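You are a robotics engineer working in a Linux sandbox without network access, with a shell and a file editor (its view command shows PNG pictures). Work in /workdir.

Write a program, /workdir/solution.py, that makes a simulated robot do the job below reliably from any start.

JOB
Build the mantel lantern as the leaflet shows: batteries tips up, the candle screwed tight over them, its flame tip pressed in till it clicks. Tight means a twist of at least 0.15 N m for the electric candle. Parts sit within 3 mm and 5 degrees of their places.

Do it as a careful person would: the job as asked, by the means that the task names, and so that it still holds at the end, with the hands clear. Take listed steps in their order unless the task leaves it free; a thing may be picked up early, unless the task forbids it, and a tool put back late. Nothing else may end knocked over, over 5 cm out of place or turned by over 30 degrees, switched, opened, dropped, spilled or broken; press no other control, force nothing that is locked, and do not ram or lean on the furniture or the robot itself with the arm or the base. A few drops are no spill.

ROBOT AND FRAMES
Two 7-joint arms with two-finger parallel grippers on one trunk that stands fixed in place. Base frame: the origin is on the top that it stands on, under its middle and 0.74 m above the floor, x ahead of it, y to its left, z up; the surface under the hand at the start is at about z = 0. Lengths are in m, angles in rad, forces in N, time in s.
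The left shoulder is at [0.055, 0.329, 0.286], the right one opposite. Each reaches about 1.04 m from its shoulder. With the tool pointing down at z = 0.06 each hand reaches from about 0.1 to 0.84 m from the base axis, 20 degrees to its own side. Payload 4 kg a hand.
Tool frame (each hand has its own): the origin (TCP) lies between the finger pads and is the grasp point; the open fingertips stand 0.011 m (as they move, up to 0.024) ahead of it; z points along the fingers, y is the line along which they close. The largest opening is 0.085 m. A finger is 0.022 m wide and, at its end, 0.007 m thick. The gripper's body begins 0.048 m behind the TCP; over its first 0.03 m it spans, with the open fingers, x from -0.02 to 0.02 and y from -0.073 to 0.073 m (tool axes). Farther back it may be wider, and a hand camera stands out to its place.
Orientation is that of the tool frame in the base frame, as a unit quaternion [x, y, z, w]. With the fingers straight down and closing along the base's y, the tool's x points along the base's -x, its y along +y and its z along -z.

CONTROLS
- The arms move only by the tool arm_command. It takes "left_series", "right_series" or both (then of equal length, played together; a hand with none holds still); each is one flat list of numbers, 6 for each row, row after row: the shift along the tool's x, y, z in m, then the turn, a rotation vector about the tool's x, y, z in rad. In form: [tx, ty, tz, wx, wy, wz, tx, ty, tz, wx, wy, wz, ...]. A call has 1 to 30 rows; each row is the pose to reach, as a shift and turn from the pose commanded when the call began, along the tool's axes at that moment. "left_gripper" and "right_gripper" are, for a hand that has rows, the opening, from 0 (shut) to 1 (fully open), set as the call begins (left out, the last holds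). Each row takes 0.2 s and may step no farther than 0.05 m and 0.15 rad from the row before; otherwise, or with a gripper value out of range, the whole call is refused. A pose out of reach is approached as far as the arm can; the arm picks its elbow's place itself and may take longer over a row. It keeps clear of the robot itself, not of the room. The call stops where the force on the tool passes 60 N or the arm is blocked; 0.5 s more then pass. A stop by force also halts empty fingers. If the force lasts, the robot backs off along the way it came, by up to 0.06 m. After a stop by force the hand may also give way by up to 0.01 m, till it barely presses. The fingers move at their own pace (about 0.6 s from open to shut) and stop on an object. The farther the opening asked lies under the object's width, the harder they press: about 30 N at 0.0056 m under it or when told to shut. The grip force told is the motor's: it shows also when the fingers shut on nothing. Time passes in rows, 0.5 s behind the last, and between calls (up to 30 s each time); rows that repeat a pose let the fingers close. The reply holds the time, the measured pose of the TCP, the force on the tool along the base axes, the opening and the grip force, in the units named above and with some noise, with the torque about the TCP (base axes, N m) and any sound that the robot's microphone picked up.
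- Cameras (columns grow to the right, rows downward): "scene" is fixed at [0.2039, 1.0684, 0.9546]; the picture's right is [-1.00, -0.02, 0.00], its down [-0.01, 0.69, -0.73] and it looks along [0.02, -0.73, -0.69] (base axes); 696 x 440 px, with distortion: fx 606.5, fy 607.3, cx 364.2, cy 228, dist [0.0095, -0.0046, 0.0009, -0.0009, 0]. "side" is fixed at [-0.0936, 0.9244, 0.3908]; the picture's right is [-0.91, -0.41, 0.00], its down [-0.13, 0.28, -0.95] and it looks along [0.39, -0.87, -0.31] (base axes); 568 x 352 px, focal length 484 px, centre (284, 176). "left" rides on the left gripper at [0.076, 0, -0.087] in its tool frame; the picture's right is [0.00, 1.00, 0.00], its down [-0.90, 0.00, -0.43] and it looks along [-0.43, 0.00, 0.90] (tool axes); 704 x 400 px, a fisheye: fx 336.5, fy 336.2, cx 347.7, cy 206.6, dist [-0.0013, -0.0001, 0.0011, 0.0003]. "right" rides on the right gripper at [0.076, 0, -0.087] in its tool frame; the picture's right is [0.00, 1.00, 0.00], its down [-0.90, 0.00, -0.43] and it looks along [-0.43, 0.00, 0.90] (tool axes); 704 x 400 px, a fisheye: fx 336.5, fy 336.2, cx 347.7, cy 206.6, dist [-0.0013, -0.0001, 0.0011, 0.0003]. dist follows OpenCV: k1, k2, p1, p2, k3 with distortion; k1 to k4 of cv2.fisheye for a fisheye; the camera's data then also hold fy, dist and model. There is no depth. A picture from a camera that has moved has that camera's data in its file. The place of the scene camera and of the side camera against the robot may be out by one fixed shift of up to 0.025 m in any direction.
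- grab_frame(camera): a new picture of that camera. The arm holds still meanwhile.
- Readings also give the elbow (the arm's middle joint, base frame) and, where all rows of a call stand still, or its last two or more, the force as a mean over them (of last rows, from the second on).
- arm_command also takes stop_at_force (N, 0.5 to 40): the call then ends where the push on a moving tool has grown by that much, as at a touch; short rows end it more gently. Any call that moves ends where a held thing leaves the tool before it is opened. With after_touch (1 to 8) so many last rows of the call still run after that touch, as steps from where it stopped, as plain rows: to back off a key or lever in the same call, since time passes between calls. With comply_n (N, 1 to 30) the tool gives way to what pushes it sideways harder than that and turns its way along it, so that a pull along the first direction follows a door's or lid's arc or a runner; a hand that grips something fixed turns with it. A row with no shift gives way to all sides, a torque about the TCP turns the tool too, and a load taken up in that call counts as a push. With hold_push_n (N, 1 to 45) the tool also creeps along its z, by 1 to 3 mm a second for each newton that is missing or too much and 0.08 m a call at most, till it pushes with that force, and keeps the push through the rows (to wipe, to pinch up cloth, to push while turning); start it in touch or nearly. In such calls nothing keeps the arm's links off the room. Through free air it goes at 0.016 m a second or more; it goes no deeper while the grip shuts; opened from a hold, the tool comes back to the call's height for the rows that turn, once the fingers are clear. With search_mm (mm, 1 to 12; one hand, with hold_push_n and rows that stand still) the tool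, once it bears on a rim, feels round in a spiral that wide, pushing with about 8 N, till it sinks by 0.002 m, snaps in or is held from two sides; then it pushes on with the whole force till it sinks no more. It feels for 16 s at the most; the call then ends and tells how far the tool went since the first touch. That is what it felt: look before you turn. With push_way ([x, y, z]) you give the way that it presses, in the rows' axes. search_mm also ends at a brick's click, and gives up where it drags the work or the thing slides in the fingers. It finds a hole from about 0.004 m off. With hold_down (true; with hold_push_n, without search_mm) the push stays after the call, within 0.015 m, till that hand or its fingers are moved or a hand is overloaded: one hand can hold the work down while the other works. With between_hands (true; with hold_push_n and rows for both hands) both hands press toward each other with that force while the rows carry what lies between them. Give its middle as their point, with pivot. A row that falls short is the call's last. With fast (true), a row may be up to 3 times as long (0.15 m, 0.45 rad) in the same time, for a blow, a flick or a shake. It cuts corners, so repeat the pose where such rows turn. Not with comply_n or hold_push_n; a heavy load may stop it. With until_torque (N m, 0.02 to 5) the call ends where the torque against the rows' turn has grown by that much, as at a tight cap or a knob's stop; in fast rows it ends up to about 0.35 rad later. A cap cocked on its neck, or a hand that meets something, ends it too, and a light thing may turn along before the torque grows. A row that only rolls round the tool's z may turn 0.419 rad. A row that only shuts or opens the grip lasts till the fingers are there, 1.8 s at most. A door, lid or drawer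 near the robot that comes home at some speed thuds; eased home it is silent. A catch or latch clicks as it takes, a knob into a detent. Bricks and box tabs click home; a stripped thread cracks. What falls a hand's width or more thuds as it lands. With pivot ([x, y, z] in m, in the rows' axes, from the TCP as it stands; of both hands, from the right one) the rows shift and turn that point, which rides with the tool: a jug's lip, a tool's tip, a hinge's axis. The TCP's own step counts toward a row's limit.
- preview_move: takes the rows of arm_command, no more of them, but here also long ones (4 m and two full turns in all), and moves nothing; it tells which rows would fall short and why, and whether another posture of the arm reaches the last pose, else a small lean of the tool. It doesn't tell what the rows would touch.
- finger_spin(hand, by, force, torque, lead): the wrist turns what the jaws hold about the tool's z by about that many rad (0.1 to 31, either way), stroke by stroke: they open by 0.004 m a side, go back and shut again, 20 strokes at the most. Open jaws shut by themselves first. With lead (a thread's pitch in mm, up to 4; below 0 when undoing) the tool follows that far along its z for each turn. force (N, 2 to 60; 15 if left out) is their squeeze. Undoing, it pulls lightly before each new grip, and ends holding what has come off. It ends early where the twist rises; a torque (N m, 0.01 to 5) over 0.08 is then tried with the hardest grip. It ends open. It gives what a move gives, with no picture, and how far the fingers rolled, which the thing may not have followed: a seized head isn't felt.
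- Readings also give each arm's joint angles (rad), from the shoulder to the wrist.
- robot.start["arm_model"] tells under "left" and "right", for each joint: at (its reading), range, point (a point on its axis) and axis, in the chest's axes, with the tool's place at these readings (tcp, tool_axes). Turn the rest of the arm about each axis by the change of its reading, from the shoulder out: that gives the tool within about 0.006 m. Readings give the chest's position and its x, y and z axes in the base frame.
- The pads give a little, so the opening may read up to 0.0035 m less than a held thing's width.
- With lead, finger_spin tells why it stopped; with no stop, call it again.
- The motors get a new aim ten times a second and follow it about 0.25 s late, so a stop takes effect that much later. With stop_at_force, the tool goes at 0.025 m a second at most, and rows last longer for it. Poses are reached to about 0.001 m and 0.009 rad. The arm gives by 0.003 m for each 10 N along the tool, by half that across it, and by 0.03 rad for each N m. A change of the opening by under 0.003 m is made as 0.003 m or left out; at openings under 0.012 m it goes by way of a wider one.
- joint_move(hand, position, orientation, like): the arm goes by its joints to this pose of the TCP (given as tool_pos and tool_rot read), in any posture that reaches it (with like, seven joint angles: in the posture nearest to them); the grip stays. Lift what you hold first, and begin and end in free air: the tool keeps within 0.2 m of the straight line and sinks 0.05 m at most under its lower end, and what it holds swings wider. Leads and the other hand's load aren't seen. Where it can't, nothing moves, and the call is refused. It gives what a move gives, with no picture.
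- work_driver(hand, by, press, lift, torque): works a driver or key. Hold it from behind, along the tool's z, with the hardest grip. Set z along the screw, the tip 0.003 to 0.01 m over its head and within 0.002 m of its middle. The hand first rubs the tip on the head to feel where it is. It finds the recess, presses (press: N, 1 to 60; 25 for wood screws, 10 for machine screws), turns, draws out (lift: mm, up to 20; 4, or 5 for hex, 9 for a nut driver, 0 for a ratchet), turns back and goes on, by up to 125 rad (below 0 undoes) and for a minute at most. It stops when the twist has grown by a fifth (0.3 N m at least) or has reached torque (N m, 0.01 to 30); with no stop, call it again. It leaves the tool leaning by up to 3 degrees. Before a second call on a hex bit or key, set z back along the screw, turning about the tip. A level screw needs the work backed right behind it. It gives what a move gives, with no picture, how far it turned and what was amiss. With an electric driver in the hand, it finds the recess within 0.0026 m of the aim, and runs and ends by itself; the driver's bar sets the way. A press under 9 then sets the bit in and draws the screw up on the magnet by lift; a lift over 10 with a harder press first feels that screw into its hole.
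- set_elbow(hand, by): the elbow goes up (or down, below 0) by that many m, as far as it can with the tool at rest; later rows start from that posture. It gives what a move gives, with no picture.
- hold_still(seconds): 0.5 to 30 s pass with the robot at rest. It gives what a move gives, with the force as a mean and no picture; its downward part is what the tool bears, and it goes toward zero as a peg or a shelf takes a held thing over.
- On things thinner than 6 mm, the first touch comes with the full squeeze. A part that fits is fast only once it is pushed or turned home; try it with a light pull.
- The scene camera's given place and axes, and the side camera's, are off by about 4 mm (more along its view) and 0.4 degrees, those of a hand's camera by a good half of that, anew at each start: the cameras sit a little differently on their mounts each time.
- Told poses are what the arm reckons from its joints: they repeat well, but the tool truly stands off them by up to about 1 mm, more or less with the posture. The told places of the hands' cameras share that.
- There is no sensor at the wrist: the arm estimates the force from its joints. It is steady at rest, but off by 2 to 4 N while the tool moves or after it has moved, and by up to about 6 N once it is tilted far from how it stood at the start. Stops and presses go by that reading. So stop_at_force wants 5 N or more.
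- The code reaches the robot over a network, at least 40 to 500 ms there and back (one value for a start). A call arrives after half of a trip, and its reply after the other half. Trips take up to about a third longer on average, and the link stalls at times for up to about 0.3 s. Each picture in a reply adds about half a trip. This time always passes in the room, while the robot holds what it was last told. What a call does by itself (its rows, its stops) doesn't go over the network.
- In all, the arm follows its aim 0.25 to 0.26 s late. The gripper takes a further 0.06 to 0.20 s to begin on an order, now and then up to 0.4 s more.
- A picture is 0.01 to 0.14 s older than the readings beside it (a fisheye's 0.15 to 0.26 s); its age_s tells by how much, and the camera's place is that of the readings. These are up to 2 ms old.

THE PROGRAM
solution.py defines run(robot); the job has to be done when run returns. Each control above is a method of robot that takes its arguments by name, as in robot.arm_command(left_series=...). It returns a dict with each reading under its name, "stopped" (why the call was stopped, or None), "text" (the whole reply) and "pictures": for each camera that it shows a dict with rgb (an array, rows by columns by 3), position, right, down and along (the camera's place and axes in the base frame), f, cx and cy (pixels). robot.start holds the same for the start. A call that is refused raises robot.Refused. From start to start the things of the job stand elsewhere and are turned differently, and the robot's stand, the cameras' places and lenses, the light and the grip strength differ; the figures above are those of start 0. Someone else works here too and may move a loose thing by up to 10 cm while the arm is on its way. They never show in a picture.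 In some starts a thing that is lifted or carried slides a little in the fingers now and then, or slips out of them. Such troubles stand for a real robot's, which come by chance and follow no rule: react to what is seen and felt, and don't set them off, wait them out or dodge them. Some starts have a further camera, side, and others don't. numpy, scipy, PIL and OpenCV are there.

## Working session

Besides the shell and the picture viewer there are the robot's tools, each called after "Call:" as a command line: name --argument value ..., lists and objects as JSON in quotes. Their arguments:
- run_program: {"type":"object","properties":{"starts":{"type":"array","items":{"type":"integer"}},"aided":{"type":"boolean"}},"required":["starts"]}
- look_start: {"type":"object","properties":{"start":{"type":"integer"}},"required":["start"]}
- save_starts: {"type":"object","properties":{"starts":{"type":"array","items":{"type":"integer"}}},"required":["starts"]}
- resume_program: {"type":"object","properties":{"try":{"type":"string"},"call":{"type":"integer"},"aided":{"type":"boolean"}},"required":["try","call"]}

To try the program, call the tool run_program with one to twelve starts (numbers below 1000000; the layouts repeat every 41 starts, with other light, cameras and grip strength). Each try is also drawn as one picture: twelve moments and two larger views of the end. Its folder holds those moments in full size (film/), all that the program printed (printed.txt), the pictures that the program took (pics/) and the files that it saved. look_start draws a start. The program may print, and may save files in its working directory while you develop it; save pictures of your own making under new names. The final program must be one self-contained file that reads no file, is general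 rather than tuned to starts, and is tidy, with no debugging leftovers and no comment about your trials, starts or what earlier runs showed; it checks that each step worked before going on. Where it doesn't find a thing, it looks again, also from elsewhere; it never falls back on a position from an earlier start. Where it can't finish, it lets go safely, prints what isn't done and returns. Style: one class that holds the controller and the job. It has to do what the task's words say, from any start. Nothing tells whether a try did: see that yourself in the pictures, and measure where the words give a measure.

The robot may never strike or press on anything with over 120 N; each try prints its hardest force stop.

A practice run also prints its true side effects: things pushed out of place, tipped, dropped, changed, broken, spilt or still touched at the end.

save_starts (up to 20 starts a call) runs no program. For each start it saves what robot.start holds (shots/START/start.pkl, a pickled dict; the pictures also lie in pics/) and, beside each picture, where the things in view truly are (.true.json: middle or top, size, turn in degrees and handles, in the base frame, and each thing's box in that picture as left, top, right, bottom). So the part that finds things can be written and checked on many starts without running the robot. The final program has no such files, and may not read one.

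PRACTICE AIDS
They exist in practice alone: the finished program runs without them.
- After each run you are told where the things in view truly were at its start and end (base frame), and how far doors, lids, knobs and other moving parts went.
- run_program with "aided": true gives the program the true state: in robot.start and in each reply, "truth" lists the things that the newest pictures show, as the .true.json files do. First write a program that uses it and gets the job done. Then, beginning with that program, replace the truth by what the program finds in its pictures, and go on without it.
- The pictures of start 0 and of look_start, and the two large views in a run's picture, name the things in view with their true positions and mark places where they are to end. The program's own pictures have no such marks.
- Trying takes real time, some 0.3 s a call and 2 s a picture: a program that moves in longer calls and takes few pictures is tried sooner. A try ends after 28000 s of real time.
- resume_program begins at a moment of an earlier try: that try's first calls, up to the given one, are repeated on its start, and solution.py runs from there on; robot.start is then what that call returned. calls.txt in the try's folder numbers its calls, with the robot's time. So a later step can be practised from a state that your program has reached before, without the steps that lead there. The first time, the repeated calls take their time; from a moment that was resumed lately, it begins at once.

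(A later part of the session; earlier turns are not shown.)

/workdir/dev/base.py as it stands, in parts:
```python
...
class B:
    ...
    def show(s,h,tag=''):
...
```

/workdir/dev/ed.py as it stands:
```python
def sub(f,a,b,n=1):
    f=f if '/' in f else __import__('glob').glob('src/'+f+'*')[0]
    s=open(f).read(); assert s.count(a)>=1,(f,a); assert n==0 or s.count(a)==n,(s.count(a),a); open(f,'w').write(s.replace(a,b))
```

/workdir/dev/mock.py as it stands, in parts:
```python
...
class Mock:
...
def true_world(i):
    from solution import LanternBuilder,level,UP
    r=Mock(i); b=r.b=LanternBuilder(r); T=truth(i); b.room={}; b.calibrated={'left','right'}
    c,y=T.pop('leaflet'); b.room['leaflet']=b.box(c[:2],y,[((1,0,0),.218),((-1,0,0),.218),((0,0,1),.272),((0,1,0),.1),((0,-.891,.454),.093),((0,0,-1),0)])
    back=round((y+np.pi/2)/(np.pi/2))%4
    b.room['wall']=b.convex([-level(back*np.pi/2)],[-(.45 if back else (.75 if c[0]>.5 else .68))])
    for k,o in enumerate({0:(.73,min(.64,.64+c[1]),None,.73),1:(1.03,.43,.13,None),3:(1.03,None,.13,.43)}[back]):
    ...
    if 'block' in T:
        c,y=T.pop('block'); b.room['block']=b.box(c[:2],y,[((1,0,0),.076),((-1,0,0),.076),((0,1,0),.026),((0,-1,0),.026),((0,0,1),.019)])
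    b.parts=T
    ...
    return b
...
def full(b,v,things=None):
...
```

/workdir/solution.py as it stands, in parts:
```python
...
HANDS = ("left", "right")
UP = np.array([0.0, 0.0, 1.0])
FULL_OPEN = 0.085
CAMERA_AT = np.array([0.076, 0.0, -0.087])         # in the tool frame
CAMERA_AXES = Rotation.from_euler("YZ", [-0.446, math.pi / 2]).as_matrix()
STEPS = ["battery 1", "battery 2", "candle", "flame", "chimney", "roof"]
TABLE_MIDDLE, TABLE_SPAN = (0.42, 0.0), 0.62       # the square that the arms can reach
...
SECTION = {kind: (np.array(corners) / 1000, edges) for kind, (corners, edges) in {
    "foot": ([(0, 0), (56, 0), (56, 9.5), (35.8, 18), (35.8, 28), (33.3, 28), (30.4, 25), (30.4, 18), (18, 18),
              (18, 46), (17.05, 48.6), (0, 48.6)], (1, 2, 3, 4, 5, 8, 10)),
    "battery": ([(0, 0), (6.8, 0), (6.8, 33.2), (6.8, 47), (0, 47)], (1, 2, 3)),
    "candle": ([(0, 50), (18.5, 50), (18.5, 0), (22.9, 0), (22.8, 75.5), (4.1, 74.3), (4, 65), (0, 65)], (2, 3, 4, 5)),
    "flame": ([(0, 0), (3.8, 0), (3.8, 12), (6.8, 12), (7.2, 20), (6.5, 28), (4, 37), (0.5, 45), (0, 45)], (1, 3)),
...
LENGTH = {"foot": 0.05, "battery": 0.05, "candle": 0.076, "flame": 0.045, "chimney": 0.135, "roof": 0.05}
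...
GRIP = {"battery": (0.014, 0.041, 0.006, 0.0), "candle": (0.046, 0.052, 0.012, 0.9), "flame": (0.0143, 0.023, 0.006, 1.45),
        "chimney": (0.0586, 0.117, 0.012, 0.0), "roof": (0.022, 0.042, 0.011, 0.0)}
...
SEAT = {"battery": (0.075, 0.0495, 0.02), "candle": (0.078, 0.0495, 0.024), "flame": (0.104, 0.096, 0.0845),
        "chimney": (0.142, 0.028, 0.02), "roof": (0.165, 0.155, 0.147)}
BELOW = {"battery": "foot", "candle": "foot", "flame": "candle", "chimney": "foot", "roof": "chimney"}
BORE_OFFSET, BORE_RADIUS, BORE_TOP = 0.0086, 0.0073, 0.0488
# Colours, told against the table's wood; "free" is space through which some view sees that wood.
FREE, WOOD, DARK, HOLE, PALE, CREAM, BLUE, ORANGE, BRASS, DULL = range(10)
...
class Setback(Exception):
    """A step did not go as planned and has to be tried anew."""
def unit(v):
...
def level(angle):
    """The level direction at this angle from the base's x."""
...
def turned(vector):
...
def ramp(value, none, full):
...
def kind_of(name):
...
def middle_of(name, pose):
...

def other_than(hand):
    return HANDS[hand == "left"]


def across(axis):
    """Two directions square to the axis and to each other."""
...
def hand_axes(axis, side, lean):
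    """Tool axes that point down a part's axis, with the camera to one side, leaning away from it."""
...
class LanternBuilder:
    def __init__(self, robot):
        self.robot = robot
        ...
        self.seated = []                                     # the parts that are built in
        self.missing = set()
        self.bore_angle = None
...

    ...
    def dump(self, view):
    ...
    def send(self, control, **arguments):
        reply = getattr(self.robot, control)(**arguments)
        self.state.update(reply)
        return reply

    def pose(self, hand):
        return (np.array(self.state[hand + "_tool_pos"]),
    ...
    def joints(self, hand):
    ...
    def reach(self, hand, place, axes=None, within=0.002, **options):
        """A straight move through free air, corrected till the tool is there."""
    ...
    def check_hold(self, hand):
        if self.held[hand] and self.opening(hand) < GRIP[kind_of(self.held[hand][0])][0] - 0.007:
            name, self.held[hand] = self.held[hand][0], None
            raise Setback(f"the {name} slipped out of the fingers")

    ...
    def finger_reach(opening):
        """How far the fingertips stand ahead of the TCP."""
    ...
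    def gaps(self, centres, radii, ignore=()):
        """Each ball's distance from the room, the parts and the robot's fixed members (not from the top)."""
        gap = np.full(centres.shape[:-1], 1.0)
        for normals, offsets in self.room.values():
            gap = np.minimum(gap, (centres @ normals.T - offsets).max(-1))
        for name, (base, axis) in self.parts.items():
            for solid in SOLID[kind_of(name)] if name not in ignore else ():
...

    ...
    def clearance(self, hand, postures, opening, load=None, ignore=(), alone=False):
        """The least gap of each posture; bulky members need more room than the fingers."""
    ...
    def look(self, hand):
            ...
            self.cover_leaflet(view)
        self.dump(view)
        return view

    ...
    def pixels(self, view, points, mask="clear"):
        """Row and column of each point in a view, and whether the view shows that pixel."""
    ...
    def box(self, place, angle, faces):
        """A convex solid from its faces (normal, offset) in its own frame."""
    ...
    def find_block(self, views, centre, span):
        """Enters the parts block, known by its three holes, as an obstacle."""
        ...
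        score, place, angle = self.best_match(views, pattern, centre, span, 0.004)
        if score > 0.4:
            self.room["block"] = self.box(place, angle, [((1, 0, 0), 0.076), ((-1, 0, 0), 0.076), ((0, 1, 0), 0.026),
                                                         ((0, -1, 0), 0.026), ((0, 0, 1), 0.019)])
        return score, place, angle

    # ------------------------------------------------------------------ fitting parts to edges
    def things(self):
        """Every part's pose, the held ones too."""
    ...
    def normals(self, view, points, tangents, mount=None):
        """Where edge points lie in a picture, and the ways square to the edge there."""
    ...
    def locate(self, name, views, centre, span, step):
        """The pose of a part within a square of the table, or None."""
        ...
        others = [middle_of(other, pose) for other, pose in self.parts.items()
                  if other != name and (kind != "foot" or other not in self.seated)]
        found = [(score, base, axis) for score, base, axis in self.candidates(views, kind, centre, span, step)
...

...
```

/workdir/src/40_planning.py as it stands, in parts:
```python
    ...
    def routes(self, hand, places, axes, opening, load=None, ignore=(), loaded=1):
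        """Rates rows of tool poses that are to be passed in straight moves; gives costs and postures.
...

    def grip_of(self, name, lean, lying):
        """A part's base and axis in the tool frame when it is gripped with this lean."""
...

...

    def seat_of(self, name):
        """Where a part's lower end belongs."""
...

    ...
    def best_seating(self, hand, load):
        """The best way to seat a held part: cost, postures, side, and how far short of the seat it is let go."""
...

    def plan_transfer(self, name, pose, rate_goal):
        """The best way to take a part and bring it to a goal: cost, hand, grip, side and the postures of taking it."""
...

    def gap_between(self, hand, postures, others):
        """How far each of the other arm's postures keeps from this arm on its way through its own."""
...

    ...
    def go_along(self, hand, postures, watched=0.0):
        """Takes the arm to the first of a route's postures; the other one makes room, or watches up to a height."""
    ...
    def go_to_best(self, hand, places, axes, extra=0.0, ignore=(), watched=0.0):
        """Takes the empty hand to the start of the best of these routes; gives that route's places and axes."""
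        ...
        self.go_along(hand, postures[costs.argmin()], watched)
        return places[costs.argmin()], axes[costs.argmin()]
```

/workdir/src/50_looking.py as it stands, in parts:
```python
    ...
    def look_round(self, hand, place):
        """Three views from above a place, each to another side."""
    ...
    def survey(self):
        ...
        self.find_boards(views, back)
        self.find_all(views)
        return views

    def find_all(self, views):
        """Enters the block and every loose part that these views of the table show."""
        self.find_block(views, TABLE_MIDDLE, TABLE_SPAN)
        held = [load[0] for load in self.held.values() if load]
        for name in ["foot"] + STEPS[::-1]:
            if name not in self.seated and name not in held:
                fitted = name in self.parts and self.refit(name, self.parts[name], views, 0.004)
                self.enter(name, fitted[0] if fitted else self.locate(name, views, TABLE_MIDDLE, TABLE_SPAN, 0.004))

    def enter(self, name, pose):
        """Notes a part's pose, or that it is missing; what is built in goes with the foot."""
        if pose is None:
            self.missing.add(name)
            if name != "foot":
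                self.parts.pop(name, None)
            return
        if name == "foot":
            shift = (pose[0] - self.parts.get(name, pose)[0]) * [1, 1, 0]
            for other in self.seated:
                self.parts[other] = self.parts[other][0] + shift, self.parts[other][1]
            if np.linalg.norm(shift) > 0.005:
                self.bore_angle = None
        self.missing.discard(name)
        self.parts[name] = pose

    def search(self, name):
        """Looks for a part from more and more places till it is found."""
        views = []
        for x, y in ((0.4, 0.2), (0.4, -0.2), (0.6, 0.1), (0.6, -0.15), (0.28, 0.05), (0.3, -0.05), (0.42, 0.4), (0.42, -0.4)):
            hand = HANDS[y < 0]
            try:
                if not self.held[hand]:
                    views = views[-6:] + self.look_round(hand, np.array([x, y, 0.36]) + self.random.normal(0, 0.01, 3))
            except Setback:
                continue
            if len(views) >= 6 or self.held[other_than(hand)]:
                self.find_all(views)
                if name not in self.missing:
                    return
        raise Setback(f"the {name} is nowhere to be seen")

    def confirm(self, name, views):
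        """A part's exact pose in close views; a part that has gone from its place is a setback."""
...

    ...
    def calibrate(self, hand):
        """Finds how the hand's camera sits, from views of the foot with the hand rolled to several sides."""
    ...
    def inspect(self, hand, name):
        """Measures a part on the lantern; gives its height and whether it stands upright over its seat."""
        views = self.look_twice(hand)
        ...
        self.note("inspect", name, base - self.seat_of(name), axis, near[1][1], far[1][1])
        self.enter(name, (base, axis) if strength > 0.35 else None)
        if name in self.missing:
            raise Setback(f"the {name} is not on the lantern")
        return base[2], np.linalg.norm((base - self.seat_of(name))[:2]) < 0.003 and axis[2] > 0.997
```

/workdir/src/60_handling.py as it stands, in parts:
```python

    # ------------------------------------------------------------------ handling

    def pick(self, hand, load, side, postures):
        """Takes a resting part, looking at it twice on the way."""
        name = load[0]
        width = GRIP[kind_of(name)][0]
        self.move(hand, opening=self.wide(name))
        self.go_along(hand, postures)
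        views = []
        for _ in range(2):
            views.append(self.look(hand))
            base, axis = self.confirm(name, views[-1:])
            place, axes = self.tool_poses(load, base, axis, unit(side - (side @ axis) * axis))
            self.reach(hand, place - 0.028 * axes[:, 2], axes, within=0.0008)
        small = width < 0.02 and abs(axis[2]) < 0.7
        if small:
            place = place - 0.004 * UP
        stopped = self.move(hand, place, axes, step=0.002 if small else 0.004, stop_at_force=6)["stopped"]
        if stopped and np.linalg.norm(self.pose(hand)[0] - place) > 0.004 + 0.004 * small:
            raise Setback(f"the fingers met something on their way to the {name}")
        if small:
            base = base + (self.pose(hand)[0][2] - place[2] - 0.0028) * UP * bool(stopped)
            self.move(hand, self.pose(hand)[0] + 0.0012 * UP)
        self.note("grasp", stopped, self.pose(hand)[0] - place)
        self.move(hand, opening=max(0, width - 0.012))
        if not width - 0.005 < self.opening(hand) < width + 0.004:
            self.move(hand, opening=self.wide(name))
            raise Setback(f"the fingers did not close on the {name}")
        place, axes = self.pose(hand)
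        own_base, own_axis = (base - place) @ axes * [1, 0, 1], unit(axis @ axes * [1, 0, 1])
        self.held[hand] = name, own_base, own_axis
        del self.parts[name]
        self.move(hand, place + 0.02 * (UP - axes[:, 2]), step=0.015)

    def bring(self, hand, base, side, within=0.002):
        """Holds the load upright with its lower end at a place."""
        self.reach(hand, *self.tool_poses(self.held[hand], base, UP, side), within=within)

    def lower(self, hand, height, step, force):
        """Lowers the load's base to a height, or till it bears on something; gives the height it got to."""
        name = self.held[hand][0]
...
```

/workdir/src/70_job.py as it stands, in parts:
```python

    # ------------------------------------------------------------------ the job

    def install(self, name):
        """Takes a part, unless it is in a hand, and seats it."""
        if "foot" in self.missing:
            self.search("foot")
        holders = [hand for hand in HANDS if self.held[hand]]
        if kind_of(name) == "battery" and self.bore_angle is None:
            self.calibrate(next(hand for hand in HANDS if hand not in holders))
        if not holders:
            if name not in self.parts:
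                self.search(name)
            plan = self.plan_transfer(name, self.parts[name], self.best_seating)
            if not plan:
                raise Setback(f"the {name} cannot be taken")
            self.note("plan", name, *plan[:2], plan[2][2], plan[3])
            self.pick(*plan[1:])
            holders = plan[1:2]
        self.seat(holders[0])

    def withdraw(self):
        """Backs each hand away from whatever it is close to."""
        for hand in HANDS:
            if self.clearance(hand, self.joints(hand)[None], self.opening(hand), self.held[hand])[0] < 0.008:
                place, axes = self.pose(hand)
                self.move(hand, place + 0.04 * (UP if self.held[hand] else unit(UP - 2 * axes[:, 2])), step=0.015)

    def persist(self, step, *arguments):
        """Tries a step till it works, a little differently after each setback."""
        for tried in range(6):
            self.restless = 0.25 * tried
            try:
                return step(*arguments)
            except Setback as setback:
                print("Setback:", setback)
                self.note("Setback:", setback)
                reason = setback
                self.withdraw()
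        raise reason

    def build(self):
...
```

View /workdir/v/a.png

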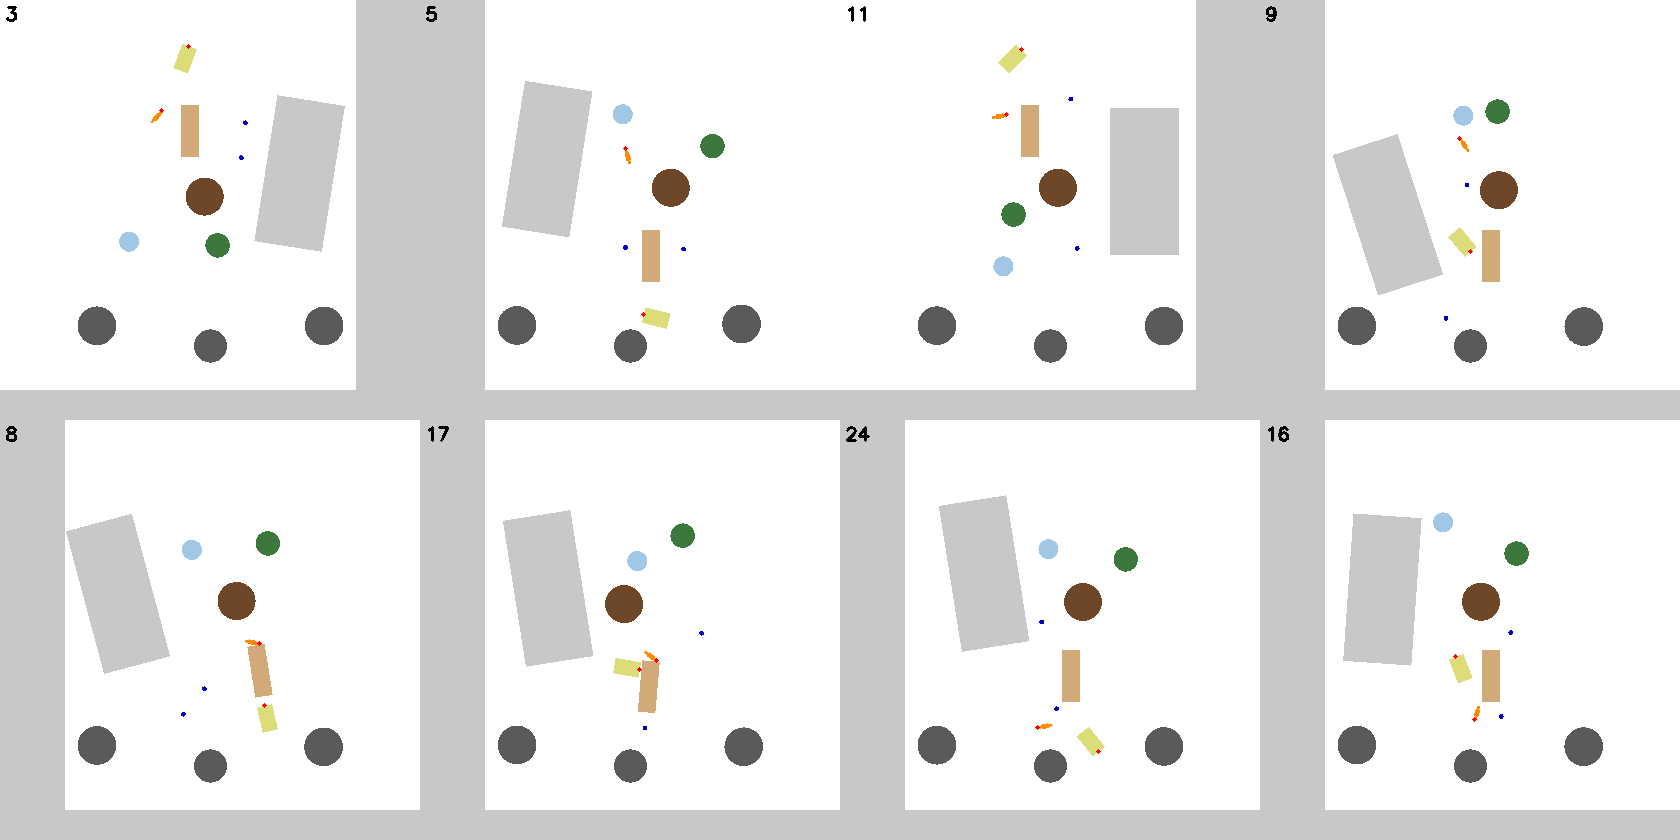

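```bash
cd /workdir && python3 - <<'E'
import sys; sys.path.insert(0,'dev')
from ed import sub
sub('00','''def other_than(hand):''','''def width_of(load):
    """How wide a held part is between the fingers; it may be pinched end to end."""
    kind = kind_of(load[0])
    return LENGTH[kind] if abs(load[2][1]) > 0.7 else GRIP[kind][0]


def other_than(hand):''')
sub('10','''        if self.held[hand] and self.opening(hand) < GRIP[kind_of(self.held[hand][0])][0] - 0.007:
            name, self.held[hand] = self.held[hand][0], None
''','''        if self.held[hand] and self.opening(hand) < width_of(self.held[hand]) - 0.007:
            name, self.held[hand] = self.held[hand][0], None
            self.missing[name] = self.pose(hand)[0]
''')
sub('10','self.missing = set()','self.missing = {}                                    # name -> where to look for it first')
sub('10','''        self.bore_angle = None
''','''        self.bore_angle = None
        self.block, self.block_shifted = None, False         # the parts block's place and angle
''')
sub('10','''        self.state.update(reply)
''','''        self.state.update(reply)
        if reply.get("heard") or reply.get("stopped") and "force on the tool changed" not in reply["stopped"]:
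            self.note("!!", control, reply.get("heard"), reply.get("stopped"))
''')
sub('20','''        if score > 0.4:
            self.room["block"] = self.box(place, angle, [((1, 0, 0), 0.076), ((-1, 0, 0), 0.076), ((0, 1, 0), 0.026),
                                                         ((0, -1, 0), 0.026), ((0, 0, 1), 0.019)])
        return score, place, angle
''','''        self.note("block", score, place, angle)
        if score > 0.4:
            self.enter_block(place, angle)

    def enter_block(self, place, angle):
        self.block = np.r_[place, 0], angle
        self.room["block"] = self.box(place, angle, [((1, 0, 0), 0.076), ((-1, 0, 0), 0.076), ((0, 1, 0), 0.026),
                                                     ((0, -1, 0), 0.026), ((0, 0, 1), 0.019)])
''')
sub('dev/mock.py',"b.room['block']=b.box(c[:2],y,[((1,0,0),.076),((-1,0,0),.076),((0,1,0),.026),((0,-1,0),.026),((0,0,1),.019)])","b.enter_block(c[:2],y)")

s=open('src/40_planning.py').read()
a=s.index('    def grip_of'); b=s.index('    def seat_of')
s=s[:a]+'''    def grips_of(self, name, axis, endwise=False):
        """The grips to try on a resting part, each with a cost: its base and axis in the tool frame."""
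        (width, height, past, best), lying = GRIP[kind_of(name)], abs(axis[2]) < 0.7
        if lying:
            leans = (35, 45, 55, 65, 75, 85, 105, 120, 135) if width > 0.03 else (74, 80, 86, 94, 103, 110)
        else:
            leans = (-15, 0, 15, 30, 45, 60, 75)[:6 if name == "roof" else 7] if axis[2] > 0 else (105, 112)
        for lean in np.radians(leans):
            depth = min(past, (width / 2 - 0.0012 - 0.011 * abs(math.cos(lean))) / math.sin(lean)) if lying else past
            own_axis = np.array([math.sin(lean), 0, -math.cos(lean)])
            yield 1.5 * abs(lean - best), (name, (self.finger_reach(width) - depth) * UP - height * own_axis, own_axis)
        length = LENGTH[kind_of(name)]
        for sign, aside in itertools.product((-1, 1), (-0.005, 0, 0.005)) if endwise and lying and width < 0.03 else ():
            own_base = np.array([aside, -sign * length / 2, self.finger_reach(length) - past])
            yield 2 + 100 * abs(aside), (name, own_base, np.array([0.0, sign, 0]))

    @staticmethod
    def tool_poses(load, base, axis, side):
        """Tool places and axes that put a held part at a pose, with the hand to the given side of it."""
        def frame(along, aside):
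            aside = unit(aside - (aside * along).sum(-1, keepdims=True) * along)
            return np.stack(np.broadcast_arrays(aside, np.cross(along, aside), along), -1)

        _, own_base, own_axis = load
        own_side = UP if abs(own_axis[1]) > 0.7 else np.cross(own_axis, [0, 1.0, 0])
        axes = frame(axis, side) @ frame(own_axis, own_side).T
        return base - axes @ own_base, axes

    @staticmethod
    def sides_of(name, axis):
        """The ways round a resting part from which it can be taken."""
        if abs(axis[2]) > 0.7:
            return level(np.radians(np.arange(0, 360, 12)))
        rolls = np.radians([0, -9, 9, -18, 18, -26, 26] if GRIP[kind_of(name)][0] > 0.03 else [0])
        return np.outer(np.sin(rolls), across(axis)[0]) - np.outer(np.cos(rolls), UP)

    def lift_from(self, name, base, axes):
        """The first move with a part that has been taken: off the lantern it has to go straight up."""
        if np.ndim(base) == 1 and np.linalg.norm((base - self.parts["foot"][0])[:2]) < 0.03:
            return (SEAT[kind_of(name)][0] - base[2]) * UP
        return 0.02 * (UP - axes[..., 2])

    def pick_options(self, hand, load, base, axis, sides):
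        """Ways to take a resting part, or to put it down, with this grip: costs and postures."""
        place, axes = self.tool_poses(load, base, axis, sides)
        places = np.stack([place - 0.06 * axes[:, :, 2], place - 0.03 * axes[:, :, 2], place,
                           place + self.lift_from(load[0], base, axes)], 1)
        return self.routes(hand, places, np.repeat(axes[:, None], 4, 1), width_of(load) + PLAY, ignore=[load[0]])

'''+s[b:]
a=s.index('    def plan_transfer'); b=s.index('    def gap_between')
s=s[:a]+'''    def plan_pick(self, name, rate_goal, endwise=False):
        """The best way to take a part for a goal: the hand, the grip, the side and the postures; or None."""
        (base, axis), plans = self.parts[name], []
        sides = self.sides_of(name, axis)
        for hand, (cost, load) in itertools.product(HANDS, self.grips_of(name, axis, endwise)):
            costs, postures = self.pick_options(hand, load, base, axis, sides)
            costs += (abs(axis[2]) < 0.7) * 4 * (1 + sides[:, 2]) + self.random.random(len(costs)) * self.restless
            best = costs.argmin()
            if np.isfinite(costs[best]):
                plans.append((cost + costs[best] + rate_goal(hand, load)[0], hand, load, sides[best], postures[best]))
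        plan = min(plans, key=lambda item: item[0], default=[np.inf])
        self.note("plan", name, plan[0], *([plan[1], plan[2][2], plan[3]] if len(plan) > 1 else []))
        return plan[1:] if np.isfinite(plan[0]) else None

    def free_spots(self, name, lying):
        """Poses on the bare table for a part, rated by how well it can be seated from there: costs, bases, axes, sides."""
        places = np.array([(x, y, 0.01) for x in np.arange(0.15, 0.66, 0.04) for y in np.arange(-0.4, 0.41, 0.04)])
        room = self.gaps(places, 0, [name])
        costs = 3 * ramp(room, 0.13, 0.05) + np.linalg.norm(places - self.parts["foot"][0], axis=1)
        chosen = np.argsort(costs)[:40].repeat(8)
        ways, places = np.tile(level(np.arange(8) * math.pi / 4), (40, 1)), places[chosen] * [1, 1, 0]
        if lying:
            kind = kind_of(name)
            bases, axes, sides = places + SECTION[kind][0][:, 0].max() * UP - LENGTH[kind] / 2 * ways, ways, 0 * ways - UP
        else:
            bases, axes, sides = places, 0 * ways + UP, ways
        onward = np.full(len(chosen), 10.0)
        for hand in HANDS if lying else ():
            seatings = [(cost + self.best_seating(hand, load)[0], load) for cost, load in self.grips_of(name, axes[0])]
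            cost, load = min(seatings, key=lambda item: item[0])
            onward = np.minimum(onward, cost + self.pick_options(hand, load, bases, axes, sides)[0])
        best = np.argsort(costs[chosen] + onward)[:120]
        return (costs[chosen] + onward)[best], bases[best], axes[best], sides[best]

    def best_spot(self, hand, load, spots):
        """The best way to put a held part down on one of the spots: cost, postures, base, axis and side."""
        costs, postures = self.pick_options(hand, load, *spots[1:])
        best = (costs + spots[0]).argmin()
        return (costs + spots[0])[best], postures[best], *(values[best] for values in spots[1:])

'''+s[b:]
open('src/40_planning.py','w').write(s)
sub('00','FULL_OPEN = 0.085\n','FULL_OPEN = 0.085\nPLAY = 0.012                                       # how much wider than a part the fingers go round it\n')

s=open('src/50_looking.py').read()
a=s.index('    def find_all'); b=s.index('    def confirm')
s=s[:a]+'''    def find_all(self, views):
        """Enters the block and the loose parts that these views of the table show."""
        self.find_block(views, TABLE_MIDDLE, TABLE_SPAN)
        held = [load[0] for load in self.held.values() if load]
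        for name in ["foot"] + STEPS[::-1]:
            if name in self.missing and name not in held:
                self.enter(name, self.locate(name, views, TABLE_MIDDLE, TABLE_SPAN, 0.004))

    def notice_gone(self, view):
        """A loose part is missing if a view shows the bare table right through its place."""
        for name, (base, axis) in list(self.parts.items()):
            points = base + np.array([[0.3], [0.6], [0.9]]) * LENGTH[kind_of(name)] * axis
            index, shown = self.pixels(view, points, "plain")
            near = np.linalg.norm(view["eye"] - base) < 0.3 + 6 * GRIP.get(kind_of(name), [0.04])[0]
            if name not in self.seated and near and shown.all() and view["colours"][index][:, WOOD].min() > 0.7:
                around = [self.pixels(view, points + 0.006 * way)[0] for way in (*view["axes"].T[:2], *-view["axes"].T[:2])]
                if min(view["colours"][index][:, FREE].min() for index in around) > 0.7:
                    self.note("gone", name)
                    self.missing[name] = base

    def enter(self, name, pose):
        """Notes a part's pose, or that it is missing; what is built in goes with the foot."""
        if pose is None:
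            self.missing.setdefault(name, self.parts.get(name, [None])[0])
            return
        if name == "foot":
            shift = (pose[0] - self.parts.get(name, pose)[0]) * [1, 1, 0]
            for other in self.seated:
                self.parts[other] = self.parts[other][0] + shift, self.parts[other][1]
            if np.linalg.norm(shift) > 0.005:
                self.bore_angle = None
        self.missing.pop(name, None)
        self.parts[name] = pose

    def search(self, name):
        """Looks for a part from more and more places till it is found."""
        stations = [(0.4, 0.2), (0.4, -0.2), (0.6, 0.1), (0.6, -0.15), (0.28, 0.05), (0.3, -0.05), (0.42, 0.4), (0.42, -0.4)]
        if self.missing[name] is not None:
            stations.insert(0, np.clip(self.missing[name][:2], (0.3, -0.35), (0.6, 0.35)))
        views = []
        for x, y in stations:
            hand = HANDS[int(y < 0)]
            try:
                place = np.array([x, y, 0.35]) + self.random.normal(0, 0.01, 3)
                views = views[-6:] + self.look_round(other_than(hand) if self.held[hand] else hand, place)
            except Setback:
                continue
            self.find_all(views)
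            if name not in self.missing:
                return
        raise Setback(f"the {name} is nowhere to be seen")

'''+s[b:]
open('src/50_looking.py','w').write(s)
sub('50','''        self.find_all(views)
        return views
''','''        self.missing = dict.fromkeys(["foot"] + STEPS)
        self.find_all(views)
''')
sub('20','''        self.dump(view)
''','''        self.notice_gone(view)
        self.dump(view)
''')
sub('30','''if other != name and (kind != "foot" or other not in self.seated)]''','''if other != name and other not in self.missing and (kind != "foot" or other not in self.seated)]''')

open('src/60_handling.py','w').write('''
    # ------------------------------------------------------------------ handling

    def pick(self, hand, load, side, postures):
        """Takes a resting part, looking at it twice on the way."""
        name, width = load[0], width_of(load)
        self.move(hand, opening=width + PLAY)
        self.go_along(hand, postures)
        for _ in range(2):
            base, axis = self.confirm(name, [self.look(hand)])
            place, axes = self.tool_poses(load, base, axis, side)
            self.reach(hand, place - 0.028 * axes[:, 2], axes, within=0.0008)
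        thin = GRIP[kind_of(name)][0] < 0.02 and abs(axis[2]) < 0.7      # the fingers then feel for the table
        self.move(hand, place - 0.004 * thin * UP, axes, step=0.002 if thin else 0.004, stop_at_force=6)
        self.note("grasp", self.pose(hand)[0] - place)
        if np.linalg.norm(self.pose(hand)[0] - place) > 0.005:
            raise Setback(f"the fingers met something on their way to the {name}")
        if thin:
            self.move(hand, self.pose(hand)[0] + 0.0012 * UP)
        self.move(hand, opening=width - PLAY)
        if not width - 0.005 < self.opening(hand) < width + 0.004:
            self.move(hand, opening=width + PLAY)
            raise Setback(f"the fingers did not close on the {name}")
        place, axes = self.pose(hand)
        own_base = (base - place) @ axes * [1, 0, 1] + load[1] * [0, 1, 0]
        self.held[hand] = name, own_base, unit(axis @ axes * [1, 0, 1]) if width == GRIP[kind_of(name)][0] else load[2]
        del self.parts[name]
        self.move(hand, place + self.lift_from(name, base, axes), step=0.015)

    def lower(self, hand, height, step, force):
        """Lowers the load's base to a height, or till it bears on something; gives the height it got to."""
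        name = self.held[hand][0]
        drop = self.things()[name][0][2] - height
        reply = self.move(hand, self.pose(hand)[0] - drop * UP, step=step, stop_at_force=force)
        self.note("lower", name, height, self.things()[name][0], reply["stopped"], np.array(self.state[hand + "_force"]))
        return self.things()[name][0][2]

    def let_go(self, hand):
        load = self.held[hand]
        self.parts[load[0]], self.held[hand] = self.things()[load[0]], None
        self.move(hand, opening=width_of(load) + 0.007)
        place, axes = self.pose(hand)
        self.move(hand, place + 0.05 * unit(UP - 2 * axes[:, 2]), step=0.015)

    def put_down(self, hand, spots=None):
        """Lays or stands the held part on a free spot of the table."""
        name, _, own_axis = load = self.held[hand]
        spots = spots or self.free_spots(name, name not in ("chimney", "roof") and own_axis[2] > -0.85)
        cost, postures, base, axis, side = self.best_spot(hand, load, spots)
        self.note("put down", name, cost, base, axis)
        if not np.isfinite(cost):
            raise Setback(f"there is no place to put the {name} down")
        self.go_along(hand, postures)
        self.reach(hand, *self.tool_poses(load, base + 0.015 * UP, axis, side))
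        self.lower(hand, base[2] - 0.004, 0.002, 5)
        self.move(hand, self.pose(hand)[0] + 0.0005 * UP)
        self.let_go(hand)
        self.parts[name] = base, axis

    def shift_block(self, name):
        """Slides the parts block 3 cm away from a part that lies against it."""
        (place, angle), middle = self.block, middle_of(name, self.parts[name])
        shifts = 0.03 * level(angle + np.arange(4) * math.pi / 2)
        outline = np.array([(x, y, 0.01) for x in np.linspace(-0.075, 0.075, 7) for y in (-0.025, 0.025)]) @ turned(angle * UP).T
        solid = self.room.pop("block")
        costs = [10 * ramp(self.gaps(place + shift + outline, 0, [name]).min(), 0.005, -0.005)
                 - 100 * min((solid[0] @ (middle - shift) - solid[1]).max(), 0.035) for shift in shifts]
        self.room["block"], shift = solid, shifts[np.argmin(costs)]
        along, way = (a.ravel() for a in np.meshgrid((-0.03, 0, 0.03), (angle, angle + math.pi)))
        grips = place + along[:, None] * level(angle) + (self.finger_reach(0.05) + 0.005) * UP
        places = np.stack([grips + 0.05 * UP, grips, grips + shift, grips + shift + 0.05 * UP], 1)
        axes = np.repeat(hand_axes(UP, level(way), np.zeros(len(way)))[:, None], 4, 1)
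        hand, (above, grip, moved, clear), axes = self.go_with_either(places, axes, 0.075, 10 * np.abs(along), ["block"])
        self.move(hand, grip, axes[0], step=0.004, stop_at_force=6)
        if np.linalg.norm(self.pose(hand)[0] - grip) > 0.005:
            raise Setback("the fingers met something on their way to the block")
        self.move(hand, opening=0.044)
        self.block_shifted = True
        self.move(hand, moved, step=0.004, stop_at_force=12)
        self.enter_block((place + self.pose(hand)[0] - grip)[:2], angle)
        self.move(hand, opening=0.065)
        self.move(hand, clear)

    def insert(self, hand, side, short):
        """Lines the held part up with its seat by sight and lowers it into it, or to that much short of it."""
        name = self.held[hand][0]
        over, entry, depth = SEAT[kind_of(name)]
        for tried in range(7):
            seat = self.measure(hand)
            base = self.things()[name][0]
            self.reach(hand, *self.tool_poses(self.held[hand], np.r_[seat[:2], max(base[2], entry + 0.002)], UP, side), within=0.0003)
            if base[2] > entry + 0.009:
                blocked = self.lower(hand, entry + 0.004, 0.004, 7) > entry + 0.007
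                if blocked:
                    self.move(hand, self.pose(hand)[0] + 0.004 * UP)
            elif np.linalg.norm((seat - base)[:2]) < 0.0015:
                goal = depth + short - 0.002 * (not short)
                height = self.lower(hand, max(entry - 0.007, goal), 0.0012, 7)
                if goal + 0.001 < height < entry - 0.004:
                    height = self.lower(hand, goal - 0.001 * tried * (not short), 0.003, 8 + 3 * tried)
                if height < depth + short + 0.0025:
                    return
                self.move(hand, self.pose(hand)[0] + max(entry + 0.004 - height, 0.003) * UP, step=0.005)
        if kind_of(name) == "battery":
            self.bore_angle = None
        raise Setback(f"the {name} did not go into its seat")

    def seat(self, hand):
        """Puts the held part into its seat, lets it go and checks that it is there."""
        name = self.held[hand][0]
        over, _, depth = SEAT[kind_of(name)]
        cost, postures, side, short = self.best_seating(hand, self.held[hand])
        if not np.isfinite(cost):
            self.put_down(hand)
            raise Setback(f"the {name} cannot be seated from this grip")
        self.go_along(hand, postures, over + 0.03)
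        self.insert(hand, side, short)
        self.let_go(hand)
        loose = 0.002 * (name == "flame")
        self.parts[name] = self.seat_of(name) + loose * UP, UP
        if self.inspect(hand, name) > depth + 2 * loose + 0.003:
            raise Setback(f"the {name} is not down in its seat")
        self.seated.append(name)

    def above(self, name, heights, opening, rolls=()):
        """Takes an empty hand, pointing down, above a built-in part; gives the hand and its axes."""
        stops = [(height, 0) for height in heights] + [(heights[-1], roll) for roll in rolls]
        first = hand_axes(UP, level(np.radians(np.arange(0, 360, 15))), np.zeros(24))
        places = np.tile([self.parts[name][0] * [1, 1, 0] + height * UP for height, _ in stops], (24, 1, 1))
        axes = np.stack([first @ turned(roll * UP) for _, roll in stops], 1)
        hand, _, axes = self.go_with_either(places, axes, opening, ignore=self.seated, watched=heights[-1])
        return hand, axes[0]

    def tighten(self):
        """Screws the candle down till the twist is well over what counts as tight."""
        hand, axes = self.above("candle", (0.16, 0.095), 0.066, (1.5, 3.0, 4.5))
        self.inspect(hand, "candle")
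        place = self.parts["candle"][0] * [1, 1, 0]
        self.reach(hand, place + 0.13 * UP, axes, within=0.0006)
        if self.move(hand, place + 0.095 * UP, axes, step=0.005, stop_at_force=7)["stopped"]:
            raise Setback("the fingers met something on their way round the candle")
        reply = self.send("finger_spin", hand=hand, by=16, force=15, torque=TIGHT, lead=2)
        self.note("spin", reply["fingers rolled"], reply["strokes"], self.pose(hand)[0], self.joints(hand)[6])
        self.move(hand, opening=0.06)
        self.move(hand, self.pose(hand)[0] + 0.06 * UP)
        self.parts["candle"] = place + 0.021 * UP, UP
        height = self.inspect(hand, "candle")
        if "rose to the torque" not in (reply["stopped"] or "") or height > SCREWED_DOWN + 0.002:
            raise Setback("the candle is not yet tight")
        self.parts["candle"] = self.parts["candle"][0] * [1, 1, 0] + SCREWED_DOWN * UP, UP

    def press_flame(self):
        """Presses the flame tip with one fingertip, harder and harder till it clicks."""
        hand, axes = self.above("flame", (0.2, 0.15), 0.0)
        self.inspect(hand, "flame")
        home = self.seat_of("flame") + (LENGTH["flame"] + self.finger_reach(0)) * UP + 0.0035 * axes[:, 1]
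        self.reach(hand, home + 0.015 * UP, axes, within=0.0005)
        for past in (0.004, 0.007, 0.01, 0.013, 0.016):       # the arm gives by 3 mm for each 10 N
            reply = self.send("arm_command", **{hand + "_series": [0.0] * 6})
            reply = self.move(hand, home - past * UP, axes, step=0.0012, stop_at_force=40)
            self.note("press", past, self.pose(hand)[0] - home, self.state[hand + "_force"], reply.get("heard"))
            if reply.get("heard") or reply["stopped"] or self.state[hand + "_force"][2] > 45:
                break
        left = self.pose(hand)[0][2] - home[2]
        self.move(hand, self.pose(hand)[0] + 0.05 * UP)
        self.parts["flame"] = self.seat_of("flame"), UP
        if self.inspect(hand, "flame") > SEAT["flame"][2] + 0.004 or abs(left) > 0.003:
            raise Setback("the flame tip is not pressed home")
'''.replace('''            reply = self.send("arm_command", **{hand + "_series": [0.0] * 6})
''',''))
sub('00','BORE_OFFSET, BORE','TIGHT, SCREWED_DOWN = 0.27, 0.02                   # the candle\'s twist in N m, and its height then\nBORE_OFFSET, BORE')
sub('40','''        return places[costs.argmin()], axes[costs.argmin()]
''','''        return places[costs.argmin()], axes[costs.argmin()]

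    def go_with_either(self, places, axes, opening, extra=0.0, ignore=(), watched=0.0):
        """The same with the hand that suits better, opened so far; gives that hand too."""
        hand = min(HANDS, key=lambda hand: (self.routes(hand, places, axes, opening, ignore=ignore)[0] + extra).min()
                   + self.random.random() * self.restless)
        self.move(hand, opening=opening)
        return hand, *self.go_to_best(hand, places, axes, extra, ignore, watched)
''')
sub('10','''        for normals, offsets in self.room.values():
            gap = np.minimum(gap, (centres @ normals.T - offsets).max(-1))
''','''        for name, (normals, offsets) in self.room.items():
            if name not in ignore:
                gap = np.minimum(gap, (centres @ normals.T - offsets).max(-1))
''')
sub('60','''        solid = self.room.pop("block")
''','''        normals, offsets = self.room["block"]
''')
sub('60','''0, [name]).min(), 0.005, -0.005)
                 - 100 * min((solid[0] @ (middle - shift) - solid[1]).max(), 0.035) for shift in shifts]
        self.room["block"], shift = solid, shifts[np.argmin(costs)]
''','''0, [name, "block"]).min(), 0.005, -0.005)
                 - 100 * min((normals @ (middle - shift) - offsets).max(), 0.035) for shift in shifts]
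        shift = shifts[np.argmin(costs)]
''')
sub('50','''        """Measures a part on the lantern; gives its height and whether it stands upright over its seat."""''','''        """Measures a part that should stand upright in its seat; gives its height."""''')
sub('50','''        self.enter(name, (base, axis) if strength > 0.35 else None)
        if name in self.missing:
            raise Setback(f"the {name} is not on the lantern")
        return base[2], np.linalg.norm((base - self.seat_of(name))[:2]) < 0.003 and axis[2] > 0.997
''','''        self.enter(name, (base, axis) if strength > 0.35 else None)
        if name in self.missing or np.linalg.norm((base - self.seat_of(name))[:2]) > 0.004 or axis[2] < 0.995:
            self.seated = [other for other in self.seated if other != name]
            raise Setback(f"the {name} does not stand in its seat")
        return base[2]
''')
open('src/70_job.py','w').write('''
    # ------------------------------------------------------------------ the job

    def take(self, name):
        """Gets a part into a hand in a grip that can seat it, if need be by way of a better spot; gives the hand."""
        plan = self.plan_pick(name, self.best_seating)
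        if not plan and self.block and not self.block_shifted:
            block = self.room.pop("block")
            hindered = self.plan_pick(name, self.best_seating)
            self.room["block"] = block
            if hindered:
                self.shift_block(name)
                plan = self.plan_pick(name, self.best_seating)
        if not plan:
            spots = self.free_spots(name, name not in ("chimney", "roof"))
            detour = self.plan_pick(name, lambda hand, load: self.best_spot(hand, load, spots), endwise=True)
            if detour:
                self.pick(*detour)
                self.put_down(detour[0], spots)
                plan = self.plan_pick(name, self.best_seating)
        if not plan:
            raise Setback(f"the {name} cannot be taken")
        self.pick(*plan)
        return plan[0]

    def install(self, name):
        """One step of the leaflet."""
        holder = next((hand for hand in HANDS if self.held[hand]), None)
        for lost in ("foot", name):
            if lost in self.missing:
                self.search(lost)
        if kind_of(name) == "battery" and self.bore_angle is None:
            self.calibrate(other_than(holder))
        if name not in self.seated:
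            self.seat(holder or self.take(name))
        if name == "candle":
            self.tighten()
        if name == "flame":
            self.press_flame()

    def prepare(self, hand):
        if "foot" in self.missing:
            self.search("foot")
        self.calibrate(hand)

    def withdraw(self):
        """Backs each hand away from whatever it is close to."""
        for hand in HANDS:
            if self.clearance(hand, self.joints(hand)[None], self.opening(hand), self.held[hand])[0] < 0.008:
                place, axes = self.pose(hand)
                self.move(hand, place + 0.04 * (UP if self.held[hand] else unit(UP - 2 * axes[:, 2])), step=0.015)

    def persist(self, step, *arguments, tries=8):
        """Tries a step till it works, a little differently after each setback."""
        for tried in range(tries):
            self.restless = 0.2 * tried
            try:
                if tried:
                    self.withdraw()
                return step(*arguments)
            except Setback as setback:
                print("Setback:", setback)
                self.note("Setback:", setback)
                reason = setback
        raise reason

    def clear_hands(self):
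        """Puts down whatever is still held, and lifts the hand that is next to the lantern."""
        for hand in HANDS:
            if self.held[hand]:
                self.put_down(hand)
            place = self.pose(hand)[0]
            if "foot" in self.parts and np.linalg.norm((place - self.parts["foot"][0])[:2]) < 0.08:
                self.move(hand, place + 0.06 * UP)

    def build(self):
        left = list(STEPS)
        try:
            self.persist(self.survey)
            for hand in HANDS:
                self.persist(self.prepare, hand)
            if "battery 2" in self.parts and abs(self.parts["battery 2"][1][2]) < 0.7 and "battery 1" in self.parts:
                self.parts["battery 1"], self.parts["battery 2"] = self.parts["battery 2"], self.parts["battery 1"]
            while left:
                self.persist(self.install, left[0])
                left.pop(0)
            print("The lantern is built.")
        except Setback as setback:
            print(f"Not done: {', '.join(left)} ({setback}).")
        try:
            self.persist(self.clear_hands, tries=3)
        except Setback as setback:
            print(f"The hands are not clear ({setback}).")


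def run(robot):
    LanternBuilder(robot).build()
''')
E
./build.sh; cat > dev/t9.py <<'E'
from mock import *
import solution
from solution import *
# dry run with a blind mock: pictures and fits are replaced by the truth
class Dry(LanternBuilder):
    def look(s,h): return {'hand':h}
    def confirm(s,n,v): return s.parts[n]
    def measure(s,h): return s.seat_of(s.held[h][0])
    def inspect(s,h,n): return s.parts[n][0][2]
    def note(s,*a):
        if a[0]=='plan': s.o+=' %s:%s'%(a[1][:2],'-' if not np.isfinite(a[2]) else '%s%.0f/%.1f'%(a[3][0],np.degrees(np.arctan2(a[4][0],-a[4][2])),a[2]))
        if a[0]=='watcher': s.o+=' w%.0f'%a[3]
        if a[0]=='put down': s.o+=' PUT%.1f'%a[2]
    def shift_block(s,n): s.o+=' SHIFT'; super().shift_block(n)
    def opening(s,h): return max(s.state[h+'_grip_width'],s.w.get(h,0))
    def pick(s,h,load,*a): s.w={h:width_of(load)}; super().pick(h,load,*a)
    def let_go(s,h): s.w={}; super().let_go(h)
    def move(s,h,place=None,*a,**k):
        if k.get('stop_at_force')==40: place=place+.004*UP; r=super().move(h,place,*a,**k); r['heard']='snap'; return r
        return super().move(h,place,*a,**k)
solution.LanternBuilder=Dry
Mock.finger_spin=lambda s,**k:{'stopped':'rose to the torque','text':'','fingers rolled':1,'strokes':1}
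for a in sys.argv[1:]:
    b=true_world(int(a.strip('f'))); t=time.time(); b.o=''; b.w={}
    if 'f' in a: p=b.parts['flame']; b.parts['flame']=p[0]+.045*p[1],-p[1]
    for n in STEPS:
        for k in range(2):
            try: b.install(n); break
            except Setback as e: b.o+=f' !!{e}!!'; b.withdraw(); b.restless=.3
        else: break
        b.restless=0
    print(a,b.o,'t%.0f'%(time.time()-t),flush=True)
E
export OMP_NUM_THREADS=1; (python3 dev/t9.py 3 5 8 8f 9 > /tmp/a.txt 2>&1 & python3 dev/t9.py 17 17f 24 24f 11 > /tmp/b.txt 2>&1; wait); cat /tmp/a.txt /tmp/b.txt
```

```text
3  ba:r0/2.0 w3 ba:r0/2.0 w3 ca:- ca:- ca:l120/3.3 PUT1.3 ca:l55/0.7 w2 w4 fl:l80/2.8 w2 w2 ch:r0/0.4 w6 !!there is no clear path for the right arm!! w6 ro:r0/1.2 w3 t27
5  ba:l0/2.0 w3 ba:l0/2.0 w2 ca:- ca:- ca:l105/3.1 PUT1.1 ca:l55/0.7 w3 w4 fl:- fl:- fl:l103/3.9 PUT4.6 fl:l80/2.7 w3 w3 ch:r-15/0.8 !!there is no clear path for the right arm!! ch:l15/0.9 w3 ro:r0/1.4 w2 t31
8  ba:r0/2.0 w4 ba:r0/2.0 w3 ca:l55/0.8 w3 w4 fl:- fl:l80/2.7 SHIFT fl:l80/3.7 w3 w3 ch:l0/0.6 w3 ro:r0/1.4 w3 t21
8f  ba:r0/2.0 w4 ba:r0/2.0 w3 ca:l55/0.8 w3 w4 fl:- fl:r80/2.7 SHIFT fl:r74/3.4 w3 w3 ch:l0/0.4 w3 ro:r0/1.3 w2 t21
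9  ba:r0/2.5 w4 ba:r0/2.0 w2 ca:l55/1.1 w2 w3 fl:- fl:- fl:r110/5.5 PUT4.1 fl:r80/2.6 w2 w2 ch:r-15/0.8 w2 ro:r0/1.3 w2 t23
17  ba:l0/2.8 w3 ba:l0/2.0 w4 ca:l75/1.6 w3 w4 fl:- fl:l80/2.7 SHIFT fl:l86/3.3 w3 w3 ch:r0/0.4 w2 ro:r0/1.3 w2 t23
17f  ba:l0/2.8 w3 ba:l0/2.0 w4 ca:l75/1.6 w3 w4 fl:- fl:l80/2.6 SHIFT fl:l74/2.8 w3 w3 ch:r0/0.3 w3 ro:r0/1.3 w3 t23
24  ba:l0/2.1 w3 ba:l0/2.0 w2 ca:l75/1.5 w3 w4 fl:- fl:- fl:r180/6.9 PUT3.2 fl:l80/2.7 w3 w3 ch:r0/0.4 w2 ro:r0/1.3 w2 t22
24f  ba:l0/2.1 w3 ba:l0/2.0 w2 ca:l75/1.5 w3 w4 fl:- fl:- fl:r180/7.0 PUT3.4 fl:r80/2.7 w2 w3 ch:l0/0.4 w3 ro:r0/1.4 w2 t22
11  ba:l0/2.0 w4 ba:l15/2.9 w3 ca:- ca:- ca:l105/3.1 PUT1.3 ca:l55/0.7 w3 w5 fl:l80/2.8 w2 w3 ch:r0/0.3 w3 ro:r0/1.2 w3 t22
```

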